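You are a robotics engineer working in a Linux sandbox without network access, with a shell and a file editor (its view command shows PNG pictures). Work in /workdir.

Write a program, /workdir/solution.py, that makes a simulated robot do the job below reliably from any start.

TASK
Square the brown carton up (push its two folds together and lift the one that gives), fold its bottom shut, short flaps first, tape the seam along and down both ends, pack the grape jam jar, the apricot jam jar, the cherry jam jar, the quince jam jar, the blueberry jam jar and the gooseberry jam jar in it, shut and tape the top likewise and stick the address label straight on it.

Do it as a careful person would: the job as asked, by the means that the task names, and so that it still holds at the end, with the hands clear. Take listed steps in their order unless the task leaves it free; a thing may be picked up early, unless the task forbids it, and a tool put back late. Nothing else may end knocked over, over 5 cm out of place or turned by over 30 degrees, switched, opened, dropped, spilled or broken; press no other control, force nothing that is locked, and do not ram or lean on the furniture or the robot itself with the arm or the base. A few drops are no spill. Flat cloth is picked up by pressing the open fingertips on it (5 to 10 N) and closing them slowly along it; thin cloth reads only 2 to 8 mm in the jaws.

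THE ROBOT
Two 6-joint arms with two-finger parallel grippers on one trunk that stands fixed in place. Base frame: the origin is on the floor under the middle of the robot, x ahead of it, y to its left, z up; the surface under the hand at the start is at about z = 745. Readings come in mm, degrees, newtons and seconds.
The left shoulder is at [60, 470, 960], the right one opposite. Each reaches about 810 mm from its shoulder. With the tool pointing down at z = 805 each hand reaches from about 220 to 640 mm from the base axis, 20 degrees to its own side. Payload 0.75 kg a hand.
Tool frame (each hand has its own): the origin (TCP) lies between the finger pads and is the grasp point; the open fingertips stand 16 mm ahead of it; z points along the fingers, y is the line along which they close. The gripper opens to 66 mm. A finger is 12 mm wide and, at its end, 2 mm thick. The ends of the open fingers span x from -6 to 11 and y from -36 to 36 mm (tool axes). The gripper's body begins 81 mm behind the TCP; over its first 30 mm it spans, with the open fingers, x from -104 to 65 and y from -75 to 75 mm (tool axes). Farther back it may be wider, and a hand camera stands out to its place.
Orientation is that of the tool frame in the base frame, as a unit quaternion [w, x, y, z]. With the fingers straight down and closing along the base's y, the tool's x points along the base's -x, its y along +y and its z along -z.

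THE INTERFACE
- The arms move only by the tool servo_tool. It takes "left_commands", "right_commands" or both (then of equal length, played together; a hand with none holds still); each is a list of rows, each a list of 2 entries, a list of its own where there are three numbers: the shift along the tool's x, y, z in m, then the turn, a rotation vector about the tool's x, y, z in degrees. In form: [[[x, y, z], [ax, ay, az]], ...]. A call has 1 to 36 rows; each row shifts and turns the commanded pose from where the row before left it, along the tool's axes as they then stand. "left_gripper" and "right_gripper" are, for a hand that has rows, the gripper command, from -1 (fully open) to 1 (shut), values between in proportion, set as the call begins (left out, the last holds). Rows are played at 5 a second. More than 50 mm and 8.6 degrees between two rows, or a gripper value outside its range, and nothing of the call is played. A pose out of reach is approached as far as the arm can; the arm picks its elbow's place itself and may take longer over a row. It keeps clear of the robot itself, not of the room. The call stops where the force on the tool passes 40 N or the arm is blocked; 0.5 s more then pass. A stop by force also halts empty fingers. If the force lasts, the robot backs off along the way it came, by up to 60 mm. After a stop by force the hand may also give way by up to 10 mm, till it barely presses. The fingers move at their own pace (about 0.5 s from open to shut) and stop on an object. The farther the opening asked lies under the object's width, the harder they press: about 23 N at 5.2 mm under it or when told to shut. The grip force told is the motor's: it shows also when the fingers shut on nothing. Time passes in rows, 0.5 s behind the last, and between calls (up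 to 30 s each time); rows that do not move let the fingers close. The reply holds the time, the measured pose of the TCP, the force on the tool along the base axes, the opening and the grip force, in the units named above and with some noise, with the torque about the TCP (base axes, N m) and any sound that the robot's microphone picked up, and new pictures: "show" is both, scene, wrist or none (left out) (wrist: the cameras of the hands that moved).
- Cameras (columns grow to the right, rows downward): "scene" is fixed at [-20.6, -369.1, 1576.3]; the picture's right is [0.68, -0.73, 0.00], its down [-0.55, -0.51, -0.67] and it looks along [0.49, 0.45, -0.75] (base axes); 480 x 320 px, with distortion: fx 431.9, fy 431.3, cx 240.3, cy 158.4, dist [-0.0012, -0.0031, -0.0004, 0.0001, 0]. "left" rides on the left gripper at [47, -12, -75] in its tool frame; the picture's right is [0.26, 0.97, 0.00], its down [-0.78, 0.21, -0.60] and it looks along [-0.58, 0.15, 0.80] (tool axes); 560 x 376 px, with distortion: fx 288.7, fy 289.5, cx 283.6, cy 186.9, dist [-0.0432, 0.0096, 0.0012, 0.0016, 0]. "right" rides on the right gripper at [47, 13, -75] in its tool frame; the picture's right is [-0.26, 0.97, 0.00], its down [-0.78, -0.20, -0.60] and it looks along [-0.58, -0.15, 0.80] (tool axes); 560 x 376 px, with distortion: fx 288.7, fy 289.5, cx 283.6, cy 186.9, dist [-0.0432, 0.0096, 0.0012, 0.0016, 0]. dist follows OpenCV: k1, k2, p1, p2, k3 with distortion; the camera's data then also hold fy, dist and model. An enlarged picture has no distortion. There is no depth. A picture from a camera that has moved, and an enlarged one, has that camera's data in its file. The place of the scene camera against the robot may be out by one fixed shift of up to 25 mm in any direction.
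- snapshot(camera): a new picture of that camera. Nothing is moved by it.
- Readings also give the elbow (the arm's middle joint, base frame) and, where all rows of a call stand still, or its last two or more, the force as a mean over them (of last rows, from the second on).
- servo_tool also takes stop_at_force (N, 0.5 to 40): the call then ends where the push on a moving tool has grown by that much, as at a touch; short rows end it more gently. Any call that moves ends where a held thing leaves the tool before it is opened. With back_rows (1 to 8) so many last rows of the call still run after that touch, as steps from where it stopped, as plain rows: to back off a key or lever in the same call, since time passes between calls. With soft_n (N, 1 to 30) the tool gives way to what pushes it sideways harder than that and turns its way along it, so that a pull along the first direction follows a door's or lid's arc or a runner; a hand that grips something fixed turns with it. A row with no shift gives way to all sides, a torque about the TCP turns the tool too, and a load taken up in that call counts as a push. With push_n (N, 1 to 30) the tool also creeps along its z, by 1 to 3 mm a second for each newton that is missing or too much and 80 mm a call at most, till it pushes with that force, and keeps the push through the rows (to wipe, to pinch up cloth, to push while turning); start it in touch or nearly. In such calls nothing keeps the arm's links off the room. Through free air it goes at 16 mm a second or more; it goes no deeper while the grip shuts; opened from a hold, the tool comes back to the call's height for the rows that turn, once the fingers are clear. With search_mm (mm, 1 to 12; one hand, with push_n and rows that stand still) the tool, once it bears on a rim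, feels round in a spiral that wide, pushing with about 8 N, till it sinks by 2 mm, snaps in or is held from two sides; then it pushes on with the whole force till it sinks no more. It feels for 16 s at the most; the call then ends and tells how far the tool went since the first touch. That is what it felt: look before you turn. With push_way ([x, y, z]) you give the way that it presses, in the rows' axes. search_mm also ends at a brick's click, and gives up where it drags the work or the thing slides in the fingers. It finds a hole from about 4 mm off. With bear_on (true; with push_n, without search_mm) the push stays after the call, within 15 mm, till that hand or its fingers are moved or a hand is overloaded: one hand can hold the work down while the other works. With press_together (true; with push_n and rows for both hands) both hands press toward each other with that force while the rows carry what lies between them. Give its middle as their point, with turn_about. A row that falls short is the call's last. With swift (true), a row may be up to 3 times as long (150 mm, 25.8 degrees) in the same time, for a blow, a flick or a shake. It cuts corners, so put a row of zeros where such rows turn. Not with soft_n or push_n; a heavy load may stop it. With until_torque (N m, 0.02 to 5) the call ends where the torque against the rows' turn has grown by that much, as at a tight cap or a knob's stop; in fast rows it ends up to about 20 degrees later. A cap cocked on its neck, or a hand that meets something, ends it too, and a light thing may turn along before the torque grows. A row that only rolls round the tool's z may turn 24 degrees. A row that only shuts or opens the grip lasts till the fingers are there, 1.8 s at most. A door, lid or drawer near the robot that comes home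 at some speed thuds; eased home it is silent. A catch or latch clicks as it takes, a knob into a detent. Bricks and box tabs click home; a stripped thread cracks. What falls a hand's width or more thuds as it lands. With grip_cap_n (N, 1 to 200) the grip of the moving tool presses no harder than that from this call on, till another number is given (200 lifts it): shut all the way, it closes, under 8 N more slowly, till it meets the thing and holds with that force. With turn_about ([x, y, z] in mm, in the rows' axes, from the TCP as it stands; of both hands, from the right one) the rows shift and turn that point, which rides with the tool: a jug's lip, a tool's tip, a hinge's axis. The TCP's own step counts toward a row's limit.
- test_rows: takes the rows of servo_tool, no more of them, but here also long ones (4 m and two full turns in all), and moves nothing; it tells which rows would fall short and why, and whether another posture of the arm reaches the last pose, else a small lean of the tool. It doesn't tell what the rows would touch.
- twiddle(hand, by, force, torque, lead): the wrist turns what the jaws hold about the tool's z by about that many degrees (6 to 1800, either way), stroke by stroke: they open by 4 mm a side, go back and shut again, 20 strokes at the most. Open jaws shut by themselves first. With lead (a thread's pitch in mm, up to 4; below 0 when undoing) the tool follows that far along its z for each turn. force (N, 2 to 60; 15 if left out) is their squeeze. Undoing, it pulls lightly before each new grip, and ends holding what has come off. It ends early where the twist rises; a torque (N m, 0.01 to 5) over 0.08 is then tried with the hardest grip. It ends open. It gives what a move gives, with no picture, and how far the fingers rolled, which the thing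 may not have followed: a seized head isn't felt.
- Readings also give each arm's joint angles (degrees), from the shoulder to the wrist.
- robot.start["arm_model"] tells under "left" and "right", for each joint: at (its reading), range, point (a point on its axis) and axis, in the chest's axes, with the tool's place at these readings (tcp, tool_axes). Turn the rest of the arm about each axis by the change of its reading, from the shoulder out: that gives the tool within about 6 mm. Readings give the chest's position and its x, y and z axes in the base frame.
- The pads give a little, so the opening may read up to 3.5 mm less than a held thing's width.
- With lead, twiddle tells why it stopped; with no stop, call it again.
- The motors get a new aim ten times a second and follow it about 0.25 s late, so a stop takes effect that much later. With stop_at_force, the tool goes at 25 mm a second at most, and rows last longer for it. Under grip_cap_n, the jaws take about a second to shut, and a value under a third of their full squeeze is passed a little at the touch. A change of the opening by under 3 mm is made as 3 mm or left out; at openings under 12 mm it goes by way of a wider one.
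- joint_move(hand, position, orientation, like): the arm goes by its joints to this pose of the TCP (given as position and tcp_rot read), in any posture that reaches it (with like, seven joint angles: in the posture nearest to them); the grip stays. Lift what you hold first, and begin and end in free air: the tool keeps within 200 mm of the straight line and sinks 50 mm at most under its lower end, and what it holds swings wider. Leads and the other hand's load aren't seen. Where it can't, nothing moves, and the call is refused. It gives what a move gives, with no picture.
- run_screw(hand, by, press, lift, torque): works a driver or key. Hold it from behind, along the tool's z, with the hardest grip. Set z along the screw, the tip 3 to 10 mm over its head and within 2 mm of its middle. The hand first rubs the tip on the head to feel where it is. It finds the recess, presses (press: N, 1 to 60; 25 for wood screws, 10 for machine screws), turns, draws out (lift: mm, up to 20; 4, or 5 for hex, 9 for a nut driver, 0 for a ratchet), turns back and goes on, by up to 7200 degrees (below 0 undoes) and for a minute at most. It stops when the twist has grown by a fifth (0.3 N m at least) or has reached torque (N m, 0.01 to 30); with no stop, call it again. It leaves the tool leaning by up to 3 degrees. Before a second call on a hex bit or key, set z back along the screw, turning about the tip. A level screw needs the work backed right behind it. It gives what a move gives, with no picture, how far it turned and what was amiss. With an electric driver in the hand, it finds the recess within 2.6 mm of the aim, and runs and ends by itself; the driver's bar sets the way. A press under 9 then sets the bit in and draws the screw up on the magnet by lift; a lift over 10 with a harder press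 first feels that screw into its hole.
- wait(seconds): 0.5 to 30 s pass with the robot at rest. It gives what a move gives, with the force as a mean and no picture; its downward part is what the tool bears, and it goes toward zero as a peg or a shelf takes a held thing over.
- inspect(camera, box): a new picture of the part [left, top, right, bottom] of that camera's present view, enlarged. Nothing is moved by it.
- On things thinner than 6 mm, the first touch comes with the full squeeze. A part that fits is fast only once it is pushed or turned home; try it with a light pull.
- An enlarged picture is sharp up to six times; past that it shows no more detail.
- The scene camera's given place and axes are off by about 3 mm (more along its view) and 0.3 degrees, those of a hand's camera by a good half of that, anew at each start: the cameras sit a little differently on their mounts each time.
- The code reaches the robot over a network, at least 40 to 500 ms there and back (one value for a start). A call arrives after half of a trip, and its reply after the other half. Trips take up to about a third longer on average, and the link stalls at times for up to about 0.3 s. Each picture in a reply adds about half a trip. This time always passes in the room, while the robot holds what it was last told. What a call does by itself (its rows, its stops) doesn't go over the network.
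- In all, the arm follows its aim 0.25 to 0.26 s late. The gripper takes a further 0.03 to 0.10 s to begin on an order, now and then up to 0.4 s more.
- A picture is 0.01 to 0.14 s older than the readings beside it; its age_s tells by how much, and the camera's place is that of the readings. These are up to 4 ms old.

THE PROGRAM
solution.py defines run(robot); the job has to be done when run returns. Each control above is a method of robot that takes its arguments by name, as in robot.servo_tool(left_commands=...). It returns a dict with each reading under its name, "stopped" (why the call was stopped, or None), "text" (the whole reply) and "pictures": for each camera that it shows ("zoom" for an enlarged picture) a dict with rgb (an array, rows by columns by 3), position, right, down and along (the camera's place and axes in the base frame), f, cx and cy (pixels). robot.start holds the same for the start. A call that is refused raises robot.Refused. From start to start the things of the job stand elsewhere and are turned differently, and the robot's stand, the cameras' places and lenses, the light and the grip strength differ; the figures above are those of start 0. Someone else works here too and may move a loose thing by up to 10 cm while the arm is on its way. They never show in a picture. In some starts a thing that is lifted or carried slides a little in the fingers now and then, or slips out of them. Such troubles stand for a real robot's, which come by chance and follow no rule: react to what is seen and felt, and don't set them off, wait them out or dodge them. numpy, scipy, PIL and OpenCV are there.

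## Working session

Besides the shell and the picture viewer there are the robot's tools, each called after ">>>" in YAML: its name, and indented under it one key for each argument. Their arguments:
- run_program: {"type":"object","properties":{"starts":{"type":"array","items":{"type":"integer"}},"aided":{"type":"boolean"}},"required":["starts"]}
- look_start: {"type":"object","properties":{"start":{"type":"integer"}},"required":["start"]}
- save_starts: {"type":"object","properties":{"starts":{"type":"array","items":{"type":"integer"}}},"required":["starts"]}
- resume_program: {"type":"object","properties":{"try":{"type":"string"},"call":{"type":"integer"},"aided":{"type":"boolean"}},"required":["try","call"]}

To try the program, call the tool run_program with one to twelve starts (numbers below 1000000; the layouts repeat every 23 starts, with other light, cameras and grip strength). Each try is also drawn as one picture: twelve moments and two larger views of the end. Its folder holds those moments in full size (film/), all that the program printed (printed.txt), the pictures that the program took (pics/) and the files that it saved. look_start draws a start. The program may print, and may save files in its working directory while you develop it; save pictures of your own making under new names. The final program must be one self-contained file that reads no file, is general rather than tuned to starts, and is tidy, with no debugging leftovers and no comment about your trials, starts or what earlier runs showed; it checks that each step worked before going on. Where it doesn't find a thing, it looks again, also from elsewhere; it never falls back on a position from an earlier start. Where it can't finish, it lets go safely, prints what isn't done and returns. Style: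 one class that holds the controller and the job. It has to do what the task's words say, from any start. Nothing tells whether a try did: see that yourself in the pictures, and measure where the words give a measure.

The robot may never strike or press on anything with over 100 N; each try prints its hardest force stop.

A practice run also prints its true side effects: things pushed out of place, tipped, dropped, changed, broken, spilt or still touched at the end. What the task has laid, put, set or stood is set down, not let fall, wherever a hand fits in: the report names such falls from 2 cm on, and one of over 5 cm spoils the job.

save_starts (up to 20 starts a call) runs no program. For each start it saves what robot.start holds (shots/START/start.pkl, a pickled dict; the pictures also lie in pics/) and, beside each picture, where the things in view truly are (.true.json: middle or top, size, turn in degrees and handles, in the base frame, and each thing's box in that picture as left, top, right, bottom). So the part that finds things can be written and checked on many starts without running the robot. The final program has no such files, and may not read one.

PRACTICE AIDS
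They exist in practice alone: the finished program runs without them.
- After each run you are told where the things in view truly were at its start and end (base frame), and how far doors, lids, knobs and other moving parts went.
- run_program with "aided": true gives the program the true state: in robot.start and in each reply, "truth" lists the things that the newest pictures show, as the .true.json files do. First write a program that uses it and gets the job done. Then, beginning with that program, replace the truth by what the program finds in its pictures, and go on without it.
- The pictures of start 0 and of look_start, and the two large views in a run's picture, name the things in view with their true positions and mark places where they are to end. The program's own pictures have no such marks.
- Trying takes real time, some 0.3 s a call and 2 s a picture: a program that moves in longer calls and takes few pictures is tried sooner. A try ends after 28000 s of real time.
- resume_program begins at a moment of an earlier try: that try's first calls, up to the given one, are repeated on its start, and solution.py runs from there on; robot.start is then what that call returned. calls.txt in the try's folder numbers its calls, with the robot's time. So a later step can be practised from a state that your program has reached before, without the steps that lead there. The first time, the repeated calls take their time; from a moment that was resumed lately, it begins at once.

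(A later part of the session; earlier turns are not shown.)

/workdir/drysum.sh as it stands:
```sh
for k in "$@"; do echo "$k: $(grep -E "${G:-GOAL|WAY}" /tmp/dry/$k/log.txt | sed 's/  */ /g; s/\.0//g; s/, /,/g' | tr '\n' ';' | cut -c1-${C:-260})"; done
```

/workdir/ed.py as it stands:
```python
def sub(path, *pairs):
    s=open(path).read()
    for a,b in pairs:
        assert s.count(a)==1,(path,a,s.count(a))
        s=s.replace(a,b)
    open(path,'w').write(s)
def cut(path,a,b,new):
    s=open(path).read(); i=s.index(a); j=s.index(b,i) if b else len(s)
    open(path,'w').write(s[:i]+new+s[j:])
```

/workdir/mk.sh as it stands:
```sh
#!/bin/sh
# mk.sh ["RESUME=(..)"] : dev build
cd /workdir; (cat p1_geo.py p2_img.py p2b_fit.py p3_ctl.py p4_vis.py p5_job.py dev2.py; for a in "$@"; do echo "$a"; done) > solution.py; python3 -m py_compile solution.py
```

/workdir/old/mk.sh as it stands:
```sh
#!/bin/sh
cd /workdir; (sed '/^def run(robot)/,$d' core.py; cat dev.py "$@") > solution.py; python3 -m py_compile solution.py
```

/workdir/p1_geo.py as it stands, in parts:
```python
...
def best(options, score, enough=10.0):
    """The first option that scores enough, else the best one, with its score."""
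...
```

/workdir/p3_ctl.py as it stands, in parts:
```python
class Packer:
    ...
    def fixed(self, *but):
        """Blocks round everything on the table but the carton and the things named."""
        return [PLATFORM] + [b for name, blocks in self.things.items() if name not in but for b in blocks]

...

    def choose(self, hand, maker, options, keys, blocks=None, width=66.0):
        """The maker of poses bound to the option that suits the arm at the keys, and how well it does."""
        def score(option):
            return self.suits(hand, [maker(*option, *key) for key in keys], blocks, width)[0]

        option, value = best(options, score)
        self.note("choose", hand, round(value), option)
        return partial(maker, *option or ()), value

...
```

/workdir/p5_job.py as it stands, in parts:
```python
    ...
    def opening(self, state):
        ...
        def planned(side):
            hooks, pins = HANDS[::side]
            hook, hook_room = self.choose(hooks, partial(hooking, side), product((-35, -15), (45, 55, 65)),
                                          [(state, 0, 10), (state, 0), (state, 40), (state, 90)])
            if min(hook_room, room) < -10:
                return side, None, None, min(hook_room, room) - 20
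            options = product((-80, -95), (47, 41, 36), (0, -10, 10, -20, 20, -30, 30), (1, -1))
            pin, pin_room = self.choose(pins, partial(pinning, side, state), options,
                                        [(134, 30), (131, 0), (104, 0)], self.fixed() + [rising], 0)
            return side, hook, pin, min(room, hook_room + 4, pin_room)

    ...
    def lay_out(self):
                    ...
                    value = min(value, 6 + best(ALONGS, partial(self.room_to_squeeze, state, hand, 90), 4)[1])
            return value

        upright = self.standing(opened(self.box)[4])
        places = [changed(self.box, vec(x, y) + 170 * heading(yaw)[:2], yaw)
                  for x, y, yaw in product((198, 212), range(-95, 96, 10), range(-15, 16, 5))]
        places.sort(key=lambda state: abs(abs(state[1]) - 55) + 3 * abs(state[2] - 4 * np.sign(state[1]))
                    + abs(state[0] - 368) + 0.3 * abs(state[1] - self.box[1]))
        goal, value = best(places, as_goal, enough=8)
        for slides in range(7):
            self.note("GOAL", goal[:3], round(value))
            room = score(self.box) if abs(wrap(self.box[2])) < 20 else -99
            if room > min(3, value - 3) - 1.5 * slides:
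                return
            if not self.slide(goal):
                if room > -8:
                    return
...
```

```bash
cd /workdir && python3 - <<'E'
from ed import *
sub('p3_ctl.py',("def choose(self, hand, maker, options, keys, blocks=None, width=66.0):","def choose(self, hand, maker, options, keys, blocks=None, width=66.0, enough=10):"),
("option, value = best(options, score)\n","option, value = best(options, score, enough)\n"))
sub('p5_job.py',("self.fixed() + [rising], 0)","self.fixed() + [rising], 0, 7)"))
s=open('p5_job.py').read().replace("best(places, as_goal, enough=8)","best(places, as_goal, enough=7)"); open('p5_job.py','w').write(s)
E
./mk.sh "UNTIL=2"; time python3 dry.py | tr '\n' ';'; G="GOAL|PIN" C=400 sh drysum.sh $(seq 0 22) | sed -E 's/^([0-9]+): .*(GOAL[^;]*;PIN[^;]*);.*/\1 \2/; s/GOAL//'
```

```text
0 GO ST TU  6s;1 GO W GO ST TU  6s;2 GO W GO ST TU TU  11s;3 GO ST4 TU  6s;4 GO W GO ST TU TU  6s;5 GO2 W GO2 W GO2 ST TU  52s;6 GO5 W GO5 ST0 TU TU  29s;7 GO W GO ST TU TU TU  5s;8 GO W GO ST TU  7s;9 GO W GO W GO ST TU TU TU  8s;10 GO W GO ST TU TU TU  7s;11 GO ST TU TU TU  5s;12 GO W GO W GO ST TU  7s;13 GO W GO ST TU TU TU  7s;14 GO W GO ST TU TU  7s;15 GO W GO ST TU  23s;16 GO W GO ST TU TU  7s;17 GO W GO ST TU  5s;18 GO W GO ST3 TU  6s;19 GO W GO W GO ST TU  10s;20 GO W GO ST TU  5s;21 GO W GO W GO ST TU TU TU  9s;22 GO W GO ST TU TU TU  7s;0  [367.4 39.8 5. ] 9;PIN 1 (-80,47,0,1)
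1  [367.4 49.8 5. ] 9;PIN 1 (-80,36,0,1)
2  [367.4 49.8 5. ] 7;PIN 1 (-80,36,0,1)
3  [367.4 -49.8 -5. ] 10;PIN -1 (-80,47,10,1)
4  [367.4 49.8 5. ] 8;PIN 1 (-80,47,0,1)
5  [367.4 -10.2 5. ] 2;PIN 1 (-95,36,10,1)
6  [362.2 -1. 15. ] 5;PIN 1 (-80,47,10,-1)
7  [367.4 49.8 5. ] 9;PIN 1 (-80,47,0,-1)
8  [368. 55. 0.] 8;PIN 1 (-80,41,20,1)
9  [367.4 49.8 5. ] 9;PIN 1 (-80,47,0,1)
10  [367.4 49.8 5. ] 9;PIN 1 (-80,41,10,1)
11  [367.4 59.8 5. ] 9;PIN 1 (-80,47,-10,1)
12  [367.4 -29.8 -5. ] 9;PIN -1 (-80,47,0,1)
13  [367.4 -59.8 -5. ] 7;PIN -1 (-80,47,0,-1)
14  [367.4 -59.8 -5. ] 8;PIN -1 (-80,47,-10,-1)
15  [ 367.4 -109.8 -5. ] 9;PIN -1 (-80,36,0,1)
16  [367.4 49.8 5. ] 9;PIN 1 (-95,41,-20,1)
17  [367.4 -49.8 -5. ] 9;PIN -1 (-80,47,0,1)
18  [367.4 49.8 5. ] 9;PIN 1 (-95,36,10,1)
19  [367.4 49.8 5. ] 9;PIN 1 (-80,47,0,-1)
20  [367.4 -59.8 -5. ] 9;PIN -1 (-80,47,0,1)
21  [367.4 -39.8 -5. ] 8;PIN -1 (-80,41,-10,1)
22  [368. -65. 0.] 9;PIN -1 (-80,41,0,1)
real	2m2.153s
user	4m0.621s
sys	0m0.222s
```

```bash
cd /workdir && ./mk.sh "MAXTROUBLE=14" && cp p*.py dev2.py bak/125/ && tail -3 solution.py
```

```text
    pickle.dump(b.DATA, open('data.pkl', 'wb'))
    return b
MAXTROUBLE=14
```

>>> run_program:
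  starts: [184,185,186,189,190,192,194,199,200,202,212,206]

```text
start 184: the program ran to its end; ended at 1672 s after 695 calls; force stops 0; side effects: none; picture: runs/126_start184/film.png
truly, at the start (base frame, mm): brown carton middle [335.0, 34.0, 747.0], turned 10.0 degrees; grape jam jar middle [436.0, 412.0, 783.0], turned -159.0 degrees; brown carton inside top [342.0, -8.0, 818.0], turned 10.0 degrees; apricot jam jar middle [348.0, 392.0, 783.0], turned 179.0 degrees; cherry jam jar middle [455.0, 327.0, 783.0], turned -147.0 degrees; quince jam jar middle [368.0, 306.0, 783.0], turned -172.0 degrees; blueberry jam jar middle [475.0, 241.0, 783.0], turned -167.0 degrees; gooseberry jam jar middle [387.0, 221.0, 783.0], turned -155.0 degrees; address label middle [489.0, -284.0, 820.0], turned -91.0 degrees; brown carton left wall middle [305.0, 28.0, 753.0], turned to 2.0 degrees (shut 90.0, open 0.0); brown carton left bottom flap middle [319.0, -51.0, 753.0], turned to 0.0 degrees (shut 90.0, open 0.0); brown carton left top flap middle [291.0, 107.0, 753.0], turned to 0.0 degrees (shut 90.0, open 0.0); brown carton front bottom flap middle [350.0, -49.0, 747.0], turned to 0.0 degrees (shut 90.0, open 0.0); brown carton front top flap middle [320.0, 116.0, 747.0], turned to 0.0 degrees (shut 90.0, open 0.0); jam jar board middle [412.0, 317.0, 750.0], turned -167.0 degrees; brown carton back wall middle [472.0, 59.0, 756.0], turned to 178.0 degrees (shut 90.0, open 0.0)
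truly, at the end (base frame, mm): brown carton middle [375.0, 72.0, 795.0], turned -36.0 degrees; address label middle [310.0, 1.0, 849.0], turned -128.0 degrees; brown carton left top flap middle [277.0, 53.0, 839.0], turned to 89.5 degrees (shut 90.0, open 0.0); brown carton front top flap middle [354.0, 43.0, 845.0], turned to 86.4 degrees (shut 90.0, open 0.0); brown carton back top flap middle [308.0, -13.0, 845.0], turned to 86.1 degrees (shut 90.0, open 0.0); jam jar board middle [411.0, 317.0, 750.0], turned -167.0 degrees; brown carton left wall middle [248.0, 74.0, 795.0], turned to 91.5 degrees (shut 90.0, open 0.0); brown carton right top flap middle [385.0, -23.0, 839.0], turned to 89.5 degrees (shut 90.0, open 0.0); red tape gun middle [387.0, -461.0, 774.0], turned -8.0 degrees; label feeder middle [515.0, -284.0, 782.0], turned -91.0 degrees; brown carton back wall middle [287.0, -42.0, 795.0], turned to 88.5 degrees (shut 90.0, open 0.0); brown carton right wall middle [414.0, -45.0, 795.0], turned to 91.5 degrees (shut 90.0, open 0.0)
truly, parts that move: brown carton left wall turns from 90 (shut) to 0 (open) degrees: 2 at the start, 2 to 135 on the way, 91.5 at the end; brown carton left bottom flap turns from 90 (shut) to 0 (open) degrees: 0 at the start, -1.2 to 90.4 on the way, 89.7 at the end; brown carton left top flap turns from 90 (shut) to 0 (open) degrees: 0 at the start, -43.7 to 90 on the way, 89.5 at the end; brown carton front bottom flap turns from 90 (shut) to 0 (open) degrees: 0 at the start, -4 to 90.3 on the way, 90 at the end; brown carton front top flap turns from 90 (shut) to 0 (open) degrees: 0 at the start, -22.9 to 90.3 on the way, 86.4 at the end; brown carton back wall turns from 90 (shut) to 0 (open) degrees: 178 at the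 start, 45 to 178 on the way, 88.5 at the end; brown carton back bottom flap turns from 90 (shut) to 0 (open) degrees: 0 at the start, -15.4 to 90.3 on the way, 90 at the end; brown carton back top flap turns from 90 (shut) to 0 (open) degrees: 0 at the start, -0.3 to 90.3 on the way, 86.1 at the end
Trouble: stopped in row 7 (right hand): the held thing left the tool; the commanded pose is now the measured one
The parcel is done.

start 185: the program ran to its end; ended at 1397 s after 686 calls; force stops 0; side effects: none; picture: runs/126_start185/film.png
truly, at the start (base frame, mm): grape jam jar middle [573.0, 440.0, 783.0], turned 136.0 degrees; brown carton inside top [314.0, -72.0, 818.0], turned 11.0 degrees; apricot jam jar middle [517.0, 510.0, 783.0], turned 114.0 degrees; cherry jam jar middle [504.0, 385.0, 783.0], turned 148.0 degrees; quince jam jar middle [448.0, 455.0, 783.0], turned 123.0 degrees; blueberry jam jar middle [435.0, 330.0, 783.0], turned 128.0 degrees; gooseberry jam jar middle [379.0, 400.0, 783.0], turned 140.0 degrees; address label middle [441.0, -212.0, 820.0], turned -96.0 degrees; brown carton left top flap middle [262.0, 43.0, 753.0], turned to 0.0 degrees (shut 90.0, open 0.0); brown carton front top flap middle [290.0, 52.0, 747.0], turned to 0.0 degrees (shut 90.0, open 0.0); brown carton left wall middle [276.0, -36.0, 753.0], turned to 2.0 degrees (shut 90.0, open 0.0); brown carton left bottom flap middle [291.0, -115.0, 753.0], turned to 0.0 degrees (shut 90.0, open 0.0); brown carton back top flap middle [428.0, 78.0, 756.0], turned to 0.0 degrees (shut 90.0, open 0.0); brown carton front bottom flap middle [321.0, -113.0, 747.0], turned to 0.0 degrees (shut 90.0, open 0.0); brown carton back wall middle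 [443.0, -5.0, 756.0], turned to 178.0 degrees (shut 90.0, open 0.0); brown carton right top flap middle [458.0, 79.0, 749.0], turned to -0.0 degrees (shut 90.0, open 0.0)
truly, at the end (base frame, mm): brown carton middle [369.0, 72.0, 795.0], turned -37.0 degrees; address label middle [304.0, 0.0, 846.0], turned -127.0 degrees; brown carton left top flap middle [272.0, 54.0, 839.0], turned to 89.9 degrees (shut 90.0, open 0.0); brown carton front top flap middle [348.0, 44.0, 843.0], turned to 90.2 degrees (shut 90.0, open 0.0); red tape gun middle [404.0, -420.0, 774.0], turned 10.0 degrees; label feeder middle [467.0, -215.0, 782.0], turned -96.0 degrees; brown carton left wall middle [243.0, 76.0, 795.0], turned to 91.2 degrees (shut 90.0, open 0.0); brown carton back top flap middle [302.0, -13.0, 843.0], turned to 90.2 degrees (shut 90.0, open 0.0); brown carton right top flap middle [379.0, -23.0, 839.0], turned to 89.9 degrees (shut 90.0, open 0.0); brown carton back wall middle [281.0, -41.0, 795.0], turned to 88.8 degrees (shut 90.0, open 0.0); brown carton right wall middle [407.0, -45.0, 795.0], turned to 91.2 degrees (shut 90.0, open 0.0); jam jar board middle [476.0, 420.0, 750.0], turned 128.0 degrees
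truly, parts that move: brown carton left top flap turns from 90 (shut) to 0 (open) degrees: 0 at the start, -43.6 to 90 on the way, 89.9 at the end; brown carton front top flap turns from 90 (shut) to 0 (open) degrees: 0 at the start, -22.7 to 90.3 on the way, 90.2 at the end; brown carton left wall turns from 90 (shut) to 0 (open) degrees: 2 at the start, 2 to 135 on the way, 91.2 at the end; brown carton left bottom flap turns from 90 (shut) to 0 (open) degrees: 0 at the start, -2.4 to 92.5 on the way, 89.7 at the end; brown carton back top flap turns from 90 (shut) to 0 (open) degrees: 0 at the start, -1.5 to 90.3 on the way, 90.2 at the end; brown carton front bottom flap turns from 90 (shut) to 0 (open) degrees: 0 at the start, -3.7 to 90.4 on the way, 90 at the end; brown carton back wall turns from 90 (shut) to 0 (open) degrees: 178 at the start, 45 to 178 on the way, 88.8 at the end; brown carton right top flap turns from 90 (shut) to 0 (open) degrees: -0 at the start, -52.6 to 93.9 on the way, 89.9 at the end
Trouble: the apricot isn't where it was
The parcel is done.

start 186: the program ran to its end; ended at 1100 s after 572 calls; force stops 0; side effects: none; picture: runs/126_start186/film.png
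truly, at the start (base frame, mm): grape jam jar middle [389.0, 363.0, 783.0], turned -61.0 degrees; brown carton inside top [304.0, -100.0, 818.0], turned 1.0 degrees; apricot jam jar middle [422.0, 279.0, 783.0], turned -83.0 degrees; cherry jam jar middle [471.0, 395.0, 783.0], turned -49.0 degrees; quince jam jar middle [504.0, 311.0, 783.0], turned -74.0 degrees; blueberry jam jar middle [553.0, 427.0, 783.0], turned -69.0 degrees; gooseberry jam jar middle [586.0, 344.0, 783.0], turned -57.0 degrees; address label middle [406.0, -248.0, 820.0], turned -79.0 degrees; brown carton left wall middle [273.0, -58.0, 753.0], turned to 2.0 degrees (shut 90.0, open 0.0); brown carton front top flap middle [301.0, 26.0, 747.0], turned to 0.0 degrees (shut 90.0, open 0.0); brown carton left top flap middle [271.0, 22.0, 753.0], turned to 0.0 degrees (shut 90.0, open 0.0); brown carton back wall middle [443.0, -55.0, 756.0], turned to 178.0 degrees (shut 90.0, open 0.0); brown carton back top flap middle [441.0, 29.0, 756.0], turned to 0.0 degrees (shut 90.0, open 0.0); brown carton front bottom flap middle [305.0, -141.0, 747.0], turned to 0.0 degrees (shut 90.0, open 0.0); brown carton left bottom flap middle [275.0, -138.0, 753.0], turned to 0.0 degrees (shut 90.0, open 0.0); brown carton right top flap middle [471.0, 26.0, 749.0], turned to -0.0 degrees (shut 90.0, open 0.0)
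truly, at the end (base frame, mm): brown carton middle [289.0, -39.0, 795.0], turned 145.0 degrees; grape jam jar middle [370.0, -46.0, 781.0], turned -61.0 degrees; cherry jam jar middle [402.0, 5.0, 781.0], turned -48.0 degrees; quince jam jar middle [300.0, 77.0, 781.0], turned -74.0 degrees; gooseberry jam jar middle [549.0, 351.0, 780.0], turned -144.0 degrees; address label middle [406.0, -248.0, 820.0], turned -79.0 degrees; brown carton right top flap middle [241.0, 84.0, 873.0], turned to -19.5 degrees (shut 90.0, open 0.0); brown carton back top flap middle [380.0, 78.0, 878.0], turned to -7.8 degrees (shut 90.0, open 0.0); brown carton front top flap middle [289.0, -39.0, 879.0], turned to 1.2 degrees (shut 90.0, open 0.0); label feeder middle [432.0, -243.0, 782.0], turned -79.0 degrees; brown carton left top flap middle [428.0, -51.0, 872.0], turned to -24.7 degrees (shut 90.0, open 0.0); brown carton right wall middle [250.0, 77.0, 795.0], turned to 92.6 degrees (shut 90.0, open 0.0); brown carton back wall middle [378.0, 74.0, 795.0], turned to 87.4 degrees (shut 90.0, open 0.0); red tape gun middle [403.0, -480.0, 774.0], turned -6.0 degrees; jam jar board middle [488.0, 353.0, 750.0], turned -69.0 degrees; brown carton left wall middle [416.0, -42.0, 795.0], turned to 92.6 degrees (shut 90.0, open 0.0)
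truly, parts that move: brown carton left wall turns from 90 (shut) to 0 (open) degrees: 2 at the start, 2 to 135 on the way, 92.6 at the end; brown carton front top flap turns from 90 (shut) to 0 (open) degrees: 0 at the start, -0.1 to 1.3 on the way, 1.2 at the end; brown carton left top flap turns from 90 (shut) to 0 (open) degrees: 0 at the start, -52.8 to 0.4 on the way, -24.7 at the end; brown carton back wall turns from 90 (shut) to 0 (open) degrees: 178 at the start, 45 to 178 on the way, 87.4 at the end; brown carton back top flap turns from 90 (shut) to 0 (open) degrees: 0 at the start, -22.8 to 1.7 on the way, -7.8 at the end; brown carton front bottom flap turns from 90 (shut) to 0 (open) degrees: 0 at the start, -2.1 to 90.3 on the way, 90.1 at the end; brown carton left bottom flap turns from 90 (shut) to 0 (open) degrees: 0 at the start, -2.4 to 94.6 on the way, 89.8 at the end; brown carton right top flap turns from 90 (shut) to 0 (open) degrees: -0 at the start, -43.5 to 1 on the way, -19.5 at the end
Trouble: stopped in row 5 (left hand): the held thing left the tool; the commanded pose is now the measured one
Trouble: the gooseberry isn't where it was
Trouble: the jaws missed the gooseberry jam jar
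Trouble: the gooseberry isn't where it was
Trouble: the jaws missed the gooseberry jam jar
Trouble: the gooseberry isn't where it was
Trouble: the jaws missed the gooseberry jam jar
Not done: packing the gooseberry jam jar; shutting and taping its top; sticking the label on

start 189: the program ran to its end; ended at 728 s after 362 calls; force stops 0; side effects: jam carton back bottom is still touched; jam carton front bottom is still touched; picture: runs/126_start189/film.png
truly, at the start (base frame, mm): grape jam jar middle [246.0, 241.0, 783.0], turned -63.0 degrees; brown carton inside top [295.0, -126.0, 818.0], turned -3.0 degrees; apricot jam jar middle [274.0, 156.0, 783.0], turned -85.0 degrees; cherry jam jar middle [329.0, 269.0, 783.0], turned -51.0 degrees; quince jam jar middle [358.0, 184.0, 783.0], turned -76.0 degrees; blueberry jam jar middle [412.0, 297.0, 783.0], turned -71.0 degrees; gooseberry jam jar middle [441.0, 212.0, 783.0], turned -59.0 degrees; address label middle [411.0, -288.0, 820.0], turned -122.0 degrees; brown carton left wall middle [268.0, -82.0, 753.0], turned to 2.0 degrees (shut 90.0, open 0.0); brown carton back wall middle [437.0, -92.0, 756.0], turned to 178.0 degrees (shut 90.0, open 0.0); brown carton front top flap middle [303.0, 0.0, 747.0], turned to 0.0 degrees (shut 90.0, open 0.0); brown carton left top flap middle [272.0, -2.0, 753.0], turned to 0.0 degrees (shut 90.0, open 0.0); brown carton back top flap middle [442.0, -8.0, 756.0], turned to 0.0 degrees (shut 90.0, open 0.0); brown carton front bottom flap middle [293.0, -167.0, 747.0], turned to 0.0 degrees (shut 90.0, open 0.0); brown carton left bottom flap middle [263.0, -162.0, 753.0], turned to 0.0 degrees (shut 90.0, open 0.0); brown carton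 back bottom flap middle [432.0, -175.0, 756.0], turned to 0.0 degrees (shut 90.0, open 0.0)
truly, at the end (base frame, mm): brown carton middle [323.0, -89.0, 864.0], turned -35.0 degrees; grape jam jar middle [245.0, 243.0, 783.0], turned -64.0 degrees; brown carton inside top [364.0, -30.0, 906.0], turned -35.0 degrees; apricot jam jar middle [274.0, 157.0, 783.0], turned -86.0 degrees; cherry jam jar middle [329.0, 271.0, 783.0], turned -52.0 degrees; quince jam jar middle [357.0, 188.0, 783.0], turned -76.0 degrees; blueberry jam jar middle [413.0, 298.0, 783.0], turned -72.0 degrees; gooseberry jam jar middle [441.0, 213.0, 783.0], turned -60.0 degrees; address label middle [411.0, -288.0, 820.0], turned -122.0 degrees; brown carton left bottom flap middle [308.0, 11.0, 908.0], turned to 90.0 degrees (shut 90.0, open 0.0); brown carton back bottom flap middle [380.0, 3.0, 912.0], turned to 90.3 degrees (shut 90.0, open 0.0); brown carton front bottom flap middle [344.0, -60.0, 912.0], turned to 90.3 degrees (shut 90.0, open 0.0); brown carton left wall middle [278.0, 30.0, 864.0], turned to 92.6 degrees (shut 90.0, open 0.0); brown carton back wall middle [400.0, 32.0, 864.0], turned to 87.4 degrees (shut 90.0, open 0.0); red tape gun middle [347.0, -492.0, 774.0], turned -1.0 degrees; brown carton right bottom flap middle [415.0, -68.0, 908.0], turned to 90.0 degrees (shut 90.0, open 0.0)
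truly, parts that move: brown carton left wall turns from 90 (shut) to 0 (open) degrees: 2 at the start, 2 to 135 on the way, 92.6 at the end; brown carton back wall turns from 90 (shut) to 0 (open) degrees: 178 at the start, 45 to 178 on the way, 87.4 at the end; brown carton front top flap turns from 90 (shut) to 0 (open) degrees: 0 at the start, -0.2 to 1.7 on the way, 0.3 at the end; brown carton left top flap turns from 90 (shut) to 0 (open) degrees: 0 at the start, -1.4 to 1.1 on the way, -0.1 at the end; brown carton back top flap turns from 90 (shut) to 0 (open) degrees: 0 at the start, -0.2 to 1.6 on the way, 0.3 at the end; brown carton front bottom flap turns from 90 (shut) to 0 (open) degrees: 0 at the start, -2.3 to 90.3 on the way, 90.3 at the end; brown carton left bottom flap turns from 90 (shut) to 0 (open) degrees: 0 at the start, -2 to 100 on the way, 90 at the end; brown carton back bottom flap turns from 90 (shut) to 0 (open) degrees: 0 at the start, -10.2 to 90.3 on the way, 90.3 at the end
Trouble: the right arm finds no free way
Trouble: the right hand fell short
Trouble: the right hand fell short
Trouble: the right arm finds no free way
Trouble: the right hand fell short
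Trouble: the right hand fell short
Trouble: the right arm finds no free way
Trouble: it failed too often
Trouble: the right hand fell short
Trouble: the right hand fell short
Trouble: the right arm finds no free way
Trouble: the right hand fell short
Trouble: the right hand fell short
Trouble: the right arm finds no free way
EXC shutting and taping its bottom KeyError('enough')

start 190: the program ran to its end; ended at 1491 s after 742 calls; force stops 0; side effects: none; picture: runs/126_start190/film.png
truly, at the start (base frame, mm): brown carton middle [362.0, 123.0, 747.0], turned -70.0 degrees; grape jam jar middle [487.0, 352.0, 783.0], turned 67.0 degrees; brown carton inside top [323.0, 109.0, 818.0], turned -70.0 degrees; apricot jam jar middle [533.0, 429.0, 783.0], turned 45.0 degrees; cherry jam jar middle [411.0, 397.0, 783.0], turned 79.0 degrees; quince jam jar middle [457.0, 474.0, 783.0], turned 54.0 degrees; blueberry jam jar middle [336.0, 442.0, 783.0], turned 59.0 degrees; gooseberry jam jar middle [382.0, 519.0, 783.0], turned 71.0 degrees; address label middle [466.0, -175.0, 820.0], turned -91.0 degrees; brown carton front bottom flap middle [283.0, 95.0, 747.0], turned to 0.0 degrees (shut 90.0, open 0.0); brown carton back bottom flap middle [330.0, -37.0, 756.0], turned to 0.0 degrees (shut 90.0, open 0.0); brown carton left bottom flap middle [277.0, 125.0, 753.0], turned to 0.0 degrees (shut 90.0, open 0.0); brown carton back wall middle [409.0, -9.0, 756.0], turned to 178.0 degrees (shut 90.0, open 0.0); brown carton left wall middle [352.0, 152.0, 753.0], turned to 2.0 degrees (shut 90.0, open 0.0); brown carton front top flap middle [441.0, 151.0, 747.0], turned to 0.0 degrees (shut 90.0, open 0.0); brown carton left top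 flap middle [427.0, 178.0, 753.0], turned to 0.0 degrees (shut 90.0, open 0.0)
truly, at the end (base frame, mm): brown carton middle [372.0, 83.0, 795.0], turned -35.0 degrees; address label middle [306.0, 5.0, 845.0], turned -126.0 degrees; brown carton left top flap middle [275.0, 62.0, 839.0], turned to 89.9 degrees (shut 90.0, open 0.0); red tape gun middle [405.0, -320.0, 774.0], turned 3.0 degrees; brown carton front top flap middle [352.0, 53.0, 843.0], turned to 90.2 degrees (shut 90.0, open 0.0); brown carton left wall middle [246.0, 83.0, 795.0], turned to 91.5 degrees (shut 90.0, open 0.0); brown carton back top flap middle [307.0, -4.0, 843.0], turned to 90.2 degrees (shut 90.0, open 0.0); brown carton right top flap middle [384.0, -12.0, 839.0], turned to 89.9 degrees (shut 90.0, open 0.0); label feeder middle [492.0, -175.0, 782.0], turned -91.0 degrees; brown carton back wall middle [287.0, -33.0, 795.0], turned to 88.5 degrees (shut 90.0, open 0.0); jam jar board middle [434.0, 436.0, 750.0], turned 59.0 degrees; brown carton right wall middle [413.0, -33.0, 795.0], turned to 91.5 degrees (shut 90.0, open 0.0)
truly, parts that move: brown carton front bottom flap turns from 90 (shut) to 0 (open) degrees: 0 at the start, -5.5 to 90.3 on the way, 90 at the end; brown carton back bottom flap turns from 90 (shut) to 0 (open) degrees: 0 at the start, -14.1 to 90.3 on the way, 90 at the end; brown carton left bottom flap turns from 90 (shut) to 0 (open) degrees: 0 at the start, -3.5 to 97.2 on the way, 89.7 at the end; brown carton back wall turns from 90 (shut) to 0 (open) degrees: 178 at the start, 45 to 178 on the way, 88.5 at the end; brown carton left wall turns from 90 (shut) to 0 (open) degrees: 2 at the start, 2 to 135 on the way, 91.5 at the end; brown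 carton front top flap turns from 90 (shut) to 0 (open) degrees: 0 at the start, -23 to 90.3 on the way, 90.2 at the end; brown carton left top flap turns from 90 (shut) to 0 (open) degrees: 0 at the start, -42.9 to 90 on the way, 89.9 at the end; brown carton back top flap turns from 90 (shut) to 0 (open) degrees: 0 at the start, -0.4 to 90.3 on the way, 90.2 at the end
Trouble: the right hand fell short
The parcel is done.

start 192: the program ran to its end; ended at 1441 s after 658 calls; force stops 0; side effects: none; picture: runs/126_start192/film.png
truly, at the start (base frame, mm): grape jam jar middle [435.0, 336.0, 783.0], turned 14.0 degrees; brown carton inside top [320.0, 14.0, 818.0], turned -2.0 degrees; apricot jam jar middle [524.0, 345.0, 783.0], turned -8.0 degrees; cherry jam jar middle [425.0, 423.0, 783.0], turned 26.0 degrees; quince jam jar middle [515.0, 433.0, 783.0], turned 1.0 degrees; blueberry jam jar middle [416.0, 511.0, 783.0], turned 6.0 degrees; gooseberry jam jar middle [505.0, 520.0, 783.0], turned 18.0 degrees; address label middle [421.0, -208.0, 820.0], turned -81.0 degrees; brown carton left bottom flap middle [289.0, -23.0, 753.0], turned to 0.0 degrees (shut 90.0, open 0.0); brown carton front bottom flap middle [319.0, -28.0, 747.0], turned to 0.0 degrees (shut 90.0, open 0.0); brown carton left wall middle [291.0, 57.0, 753.0], turned to 2.0 degrees (shut 90.0, open 0.0); brown carton back bottom flap middle [459.0, -32.0, 756.0], turned to 0.0 degrees (shut 90.0, open 0.0); brown carton back wall middle [461.0, 52.0, 756.0], turned to 178.0 degrees (shut 90.0, open 0.0); brown carton left top flap middle [294.0, 137.0, 753.0], turned to 0.0 degrees (shut 90.0, open 0.0); brown carton front top flap middle [324.0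, 140.0, 747.0], turned to 0.0 degrees (shut 90.0, open 0.0); jam jar board middle [470.0, 428.0, 750.0], turned 6.0 degrees
truly, at the end (base frame, mm): brown carton middle [383.0, 71.0, 795.0], turned -34.0 degrees; address label middle [321.0, 0.0, 845.0], turned -127.0 degrees; brown carton left top flap middle [286.0, 50.0, 839.0], turned to 89.9 degrees (shut 90.0, open 0.0); brown carton front top flap middle [363.0, 42.0, 843.0], turned to 90.2 degrees (shut 90.0, open 0.0); label feeder middle [447.0, -204.0, 782.0], turned -81.0 degrees; red tape gun middle [377.0, -424.0, 774.0], turned -17.0 degrees; brown carton back top flap middle [319.0, -15.0, 843.0], turned to 90.2 degrees (shut 90.0, open 0.0); brown carton left wall middle [257.0, 71.0, 795.0], turned to 91.7 degrees (shut 90.0, open 0.0); brown carton right top flap middle [396.0, -23.0, 839.0], turned to 89.9 degrees (shut 90.0, open 0.0); brown carton back wall middle [299.0, -45.0, 795.0], turned to 88.3 degrees (shut 90.0, open 0.0); brown carton right wall middle [425.0, -44.0, 795.0], turned to 91.7 degrees (shut 90.0, open 0.0); jam jar board middle [470.0, 428.0, 750.0], turned 6.0 degrees
truly, parts that move: brown carton left bottom flap turns from 90 (shut) to 0 (open) degrees: 0 at the start, -2.6 to 100.4 on the way, 89.7 at the end; brown carton front bottom flap turns from 90 (shut) to 0 (open) degrees: 0 at the start, -1.6 to 90.3 on the way, 90 at the end; brown carton left wall turns from 90 (shut) to 0 (open) degrees: 2 at the start, 2 to 135 on the way, 91.7 at the end; brown carton back bottom flap turns from 90 (shut) to 0 (open) degrees: 0 at the start, -14.8 to 90.2 on the way, 90 at the end; brown carton back wall turns from 90 (shut) to 0 (open) degrees: 178 at the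 start, 45 to 178 on the way, 88.3 at the end; brown carton left top flap turns from 90 (shut) to 0 (open) degrees: 0 at the start, -43.9 to 90 on the way, 89.9 at the end; brown carton front top flap turns from 90 (shut) to 0 (open) degrees: 0 at the start, -23.1 to 90.3 on the way, 90.2 at the end; brown carton back top flap turns from 90 (shut) to 0 (open) degrees: 0 at the start, -0.3 to 90.3 on the way, 90.2 at the end
The parcel is done.

start 194: the program ran to its end; ended at 1655 s after 683 calls; force stops 0; side effects: none; picture: runs/126_start194/film.png
truly, at the start (base frame, mm): brown carton middle [381.0, 30.0, 747.0], turned -6.0 degrees; grape jam jar middle [361.0, 350.0, 783.0], turned -87.0 degrees; brown carton inside top [377.0, -12.0, 818.0], turned -6.0 degrees; apricot jam jar middle [352.0, 260.0, 783.0], turned -109.0 degrees; cherry jam jar middle [448.0, 342.0, 783.0], turned -75.0 degrees; quince jam jar middle [440.0, 252.0, 783.0], turned -100.0 degrees; blueberry jam jar middle [536.0, 333.0, 783.0], turned -95.0 degrees; gooseberry jam jar middle [527.0, 244.0, 783.0], turned -83.0 degrees; address label middle [454.0, -177.0, 820.0], turned -103.0 degrees; brown carton left bottom flap middle [343.0, -47.0, 753.0], turned to 0.0 degrees (shut 90.0, open 0.0); brown carton left wall middle [351.0, 33.0, 753.0], turned to 2.0 degrees (shut 90.0, open 0.0); brown carton front bottom flap middle [373.0, -54.0, 747.0], turned to 0.0 degrees (shut 90.0, open 0.0); brown carton left top flap middle [359.0, 112.0, 753.0], turned to 0.0 degrees (shut 90.0, open 0.0); brown carton front top flap middle [390.0, 113.0, 747.0], turned to 0.0 degrees (shut 90.0, open 0.0); brown carton back wall middle [520.0, 16.0, 756.0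], turned to 178.0 degrees (shut 90.0, open 0.0); brown carton back bottom flap middle [512.0, -68.0, 756.0], turned to 0.0 degrees (shut 90.0, open 0.0)
truly, at the end (base frame, mm): brown carton middle [382.0, 72.0, 795.0], turned -35.0 degrees; address label middle [315.0, -1.0, 845.0], turned -125.0 degrees; brown carton left top flap middle [284.0, 52.0, 839.0], turned to 89.8 degrees (shut 90.0, open 0.0); red tape gun middle [350.0, -388.0, 774.0], turned -3.0 degrees; brown carton front top flap middle [361.0, 43.0, 843.0], turned to 90.2 degrees (shut 90.0, open 0.0); brown carton left wall middle [256.0, 73.0, 795.0], turned to 91.4 degrees (shut 90.0, open 0.0); brown carton back top flap middle [317.0, -14.0, 843.0], turned to 90.2 degrees (shut 90.0, open 0.0); jam jar board middle [444.0, 297.0, 750.0], turned -95.0 degrees; brown carton right top flap middle [394.0, -23.0, 839.0], turned to 89.8 degrees (shut 90.0, open 0.0); label feeder middle [479.0, -183.0, 782.0], turned -103.0 degrees; brown carton back wall middle [296.0, -43.0, 795.0], turned to 88.6 degrees (shut 90.0, open 0.0); brown carton right wall middle [422.0, -44.0, 795.0], turned to 91.4 degrees (shut 90.0, open 0.0)
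truly, parts that move: brown carton left bottom flap turns from 90 (shut) to 0 (open) degrees: 0 at the start, -0.6 to 97.7 on the way, 89.7 at the end; brown carton left wall turns from 90 (shut) to 0 (open) degrees: 2 at the start, 2 to 135 on the way, 91.4 at the end; brown carton front bottom flap turns from 90 (shut) to 0 (open) degrees: 0 at the start, -4.7 to 90.3 on the way, 90 at the end; brown carton left top flap turns from 90 (shut) to 0 (open) degrees: 0 at the start, -43.3 to 90 on the way, 89.8 at the end; brown carton front top flap turns from 90 (shut) to 0 (open) degrees: 0 at the start, -23.1 to 90.3 on the way, 90.2 at the end; brown carton back wall turns from 90 (shut) to 0 (open) degrees: 178 at the start, 45 to 178 on the way, 88.6 at the end; brown carton back bottom flap turns from 90 (shut) to 0 (open) degrees: 0 at the start, -16.5 to 90.3 on the way, 90 at the end; brown carton back top flap turns from 90 (shut) to 0 (open) degrees: 0 at the start, -0.4 to 90.3 on the way, 90.2 at the end
Trouble: stopped in row 6 (left hand): the held thing left the tool; the commanded pose is now the measured one
The parcel is done.

start 199: the program ran to its end; ended at 1553 s after 667 calls; force stops 0; side effects: none; picture: runs/126_start199/film.png
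truly, at the start (base frame, mm): grape jam jar middle [326.0, 199.0, 783.0], turned -19.0 degrees; brown carton inside top [345.0, -134.0, 818.0], turned -6.0 degrees; apricot jam jar middle [406.0, 158.0, 783.0], turned -41.0 degrees; cherry jam jar middle [366.0, 277.0, 783.0], turned -7.0 degrees; quince jam jar middle [446.0, 236.0, 783.0], turned -32.0 degrees; blueberry jam jar middle [406.0, 355.0, 783.0], turned -27.0 degrees; gooseberry jam jar middle [486.0, 314.0, 783.0], turned -15.0 degrees; address label middle [426.0, -372.0, 820.0], turned -74.0 degrees; brown carton left top flap middle [327.0, -9.0, 753.0], turned to 0.0 degrees (shut 90.0, open 0.0); brown carton left wall middle [319.0, -89.0, 753.0], turned to 2.0 degrees (shut 90.0, open 0.0); brown carton front top flap middle [357.0, -8.0, 747.0], turned to 0.0 degrees (shut 90.0, open 0.0); jam jar board middle [406.0, 256.0, 750.0], turned -27.0 degrees; brown carton left bottom flap middle [311.0, -169.0, 753.0], turned to 0.0 degrees (shut 90.0, open 0.0); brown carton back top flap middle [496.0, -22.0, 756.0], turned to 0.0 degrees (shut 90.0, open 0.0); brown carton front bottom flap middle [341.0, -175.0, 747.0], turned to 0.0 degrees (shut 90.0, open 0.0); brown carton back wall middle [488.0, -105.0, 756.0], turned to 178.0 degrees (shut 90.0, open 0.0)
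truly, at the end (base frame, mm): brown carton middle [290.0, -41.0, 795.0], turned 144.0 degrees; address label middle [311.0, 1.0, 845.0], turned -127.0 degrees; brown carton right top flap middle [279.0, 54.0, 839.0], turned to 89.9 degrees (shut 90.0, open 0.0); brown carton back top flap middle [356.0, 44.0, 843.0], turned to 90.2 degrees (shut 90.0, open 0.0); label feeder middle [451.0, -365.0, 782.0], turned -74.0 degrees; jam jar board middle [406.0, 256.0, 750.0], turned -27.0 degrees; brown carton right wall middle [251.0, 76.0, 795.0], turned to 91.5 degrees (shut 90.0, open 0.0); brown carton front top flap middle [311.0, -12.0, 843.0], turned to 90.2 degrees (shut 90.0, open 0.0); brown carton back wall middle [377.0, 73.0, 795.0], turned to 88.5 degrees (shut 90.0, open 0.0); brown carton left top flap middle [388.0, -22.0, 839.0], turned to 89.9 degrees (shut 90.0, open 0.0); red tape gun middle [364.0, -525.0, 774.0], turned -1.0 degrees; brown carton left wall middle [416.0, -44.0, 795.0], turned to 91.5 degrees (shut 90.0, open 0.0)
truly, parts that move: brown carton left top flap turns from 90 (shut) to 0 (open) degrees: 0 at the start, -52.9 to 92.5 on the way, 89.9 at the end; brown carton left wall turns from 90 (shut) to 0 (open) degrees: 2 at the start, 2 to 135 on the way, 91.5 at the end; brown carton front top flap turns from 90 (shut) to 0 (open) degrees: 0 at the start, 0 to 90.3 on the way, 90.2 at the end; brown carton left bottom flap turns from 90 (shut) to 0 (open) degrees: 0 at the start, -0.5 to 92.8 on the way, 89.7 at the end; brown carton back top flap turns from 90 (shut) to 0 (open) degrees: 0 at the start, -23.2 to 90.3 on the way, 90.2 at the end; brown carton front bottom flap turns from 90 (shut) to 0 (open) degrees: 0 at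 the start, -2.1 to 90.3 on the way, 90 at the end; brown carton back wall turns from 90 (shut) to 0 (open) degrees: 178 at the start, 45 to 178 on the way, 88.5 at the end; brown carton back bottom flap turns from 90 (shut) to 0 (open) degrees: 0 at the start, -14.9 to 90.3 on the way, 90 at the end
The parcel is done.

start 200: the program ran to its end; ended at 1591 s after 744 calls; force stops 0; side effects: none; picture: runs/126_start200/film.png
truly, at the start (base frame, mm): grape jam jar middle [471.0, 362.0, 783.0], turned 116.0 degrees; brown carton inside top [371.0, -70.0, 818.0], turned 1.0 degrees; apricot jam jar middle [443.0, 448.0, 783.0], turned 94.0 degrees; cherry jam jar middle [387.0, 335.0, 783.0], turned 128.0 degrees; quince jam jar middle [359.0, 420.0, 783.0], turned 103.0 degrees; blueberry jam jar middle [303.0, 308.0, 783.0], turned 108.0 degrees; gooseberry jam jar middle [275.0, 393.0, 783.0], turned 120.0 degrees; address label middle [451.0, -249.0, 820.0], turned -68.0 degrees; brown carton left wall middle [340.0, -28.0, 753.0], turned to 2.0 degrees (shut 90.0, open 0.0); brown carton left top flap middle [340.0, 52.0, 753.0], turned to 0.0 degrees (shut 90.0, open 0.0); brown carton front top flap middle [370.0, 56.0, 747.0], turned to 0.0 degrees (shut 90.0, open 0.0); brown carton left bottom flap middle [341.0, -108.0, 753.0], turned to 0.0 degrees (shut 90.0, open 0.0); brown carton front bottom flap middle [372.0, -112.0, 747.0], turned to 0.0 degrees (shut 90.0, open 0.0); brown carton back wall middle [510.0, -26.0, 756.0], turned to 178.0 degrees (shut 90.0, open 0.0); brown carton back top flap middle [509.0, 58.0, 756.0], turned to 0.0 degrees (shut 90.0, open 0.0); brown carton back bottom flap middle [511.0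, -110.0, 756.0], turned to 0.0 degrees (shut 90.0, open 0.0)
truly, at the end (base frame, mm): brown carton middle [383.0, 66.0, 795.0], turned -35.0 degrees; address label middle [321.0, -6.0, 845.0], turned -125.0 degrees; brown carton left top flap middle [285.0, 45.0, 839.0], turned to 89.9 degrees (shut 90.0, open 0.0); brown carton back top flap middle [318.0, -20.0, 843.0], turned to 90.2 degrees (shut 90.0, open 0.0); brown carton front top flap middle [362.0, 37.0, 843.0], turned to 90.2 degrees (shut 90.0, open 0.0); label feeder middle [475.0, -240.0, 782.0], turned -68.0 degrees; jam jar board middle [373.0, 378.0, 750.0], turned 108.0 degrees; brown carton right top flap middle [395.0, -28.0, 839.0], turned to 89.9 degrees (shut 90.0, open 0.0); red tape gun middle [407.0, -430.0, 774.0], turned -2.0 degrees; brown carton left wall middle [256.0, 66.0, 795.0], turned to 91.6 degrees (shut 90.0, open 0.0); brown carton back wall middle [297.0, -49.0, 795.0], turned to 88.4 degrees (shut 90.0, open 0.0); brown carton right wall middle [424.0, -50.0, 795.0], turned to 91.6 degrees (shut 90.0, open 0.0)
truly, parts that move: brown carton left wall turns from 90 (shut) to 0 (open) degrees: 2 at the start, 2 to 135 on the way, 91.6 at the end; brown carton left top flap turns from 90 (shut) to 0 (open) degrees: 0 at the start, -43.7 to 90 on the way, 89.9 at the end; brown carton front top flap turns from 90 (shut) to 0 (open) degrees: 0 at the start, -23.1 to 90.3 on the way, 90.2 at the end; brown carton left bottom flap turns from 90 (shut) to 0 (open) degrees: 0 at the start, -0.9 to 98.2 on the way, 89.7 at the end; brown carton front bottom flap turns from 90 (shut) to 0 (open) degrees: 0 at the start, -5.3 to 90.4 on the way, 90 at the end; brown carton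 back wall turns from 90 (shut) to 0 (open) degrees: 178 at the start, 45 to 178 on the way, 88.4 at the end; brown carton back top flap turns from 90 (shut) to 0 (open) degrees: 0 at the start, -0.6 to 90.3 on the way, 90.2 at the end; brown carton back bottom flap turns from 90 (shut) to 0 (open) degrees: 0 at the start, -16.3 to 90.3 on the way, 90 at the end
The parcel is done.

start 202: the program ran to its end; ended at 753 s after 348 calls; force stops 0; side effects: none; picture: runs/126_start202/film.png
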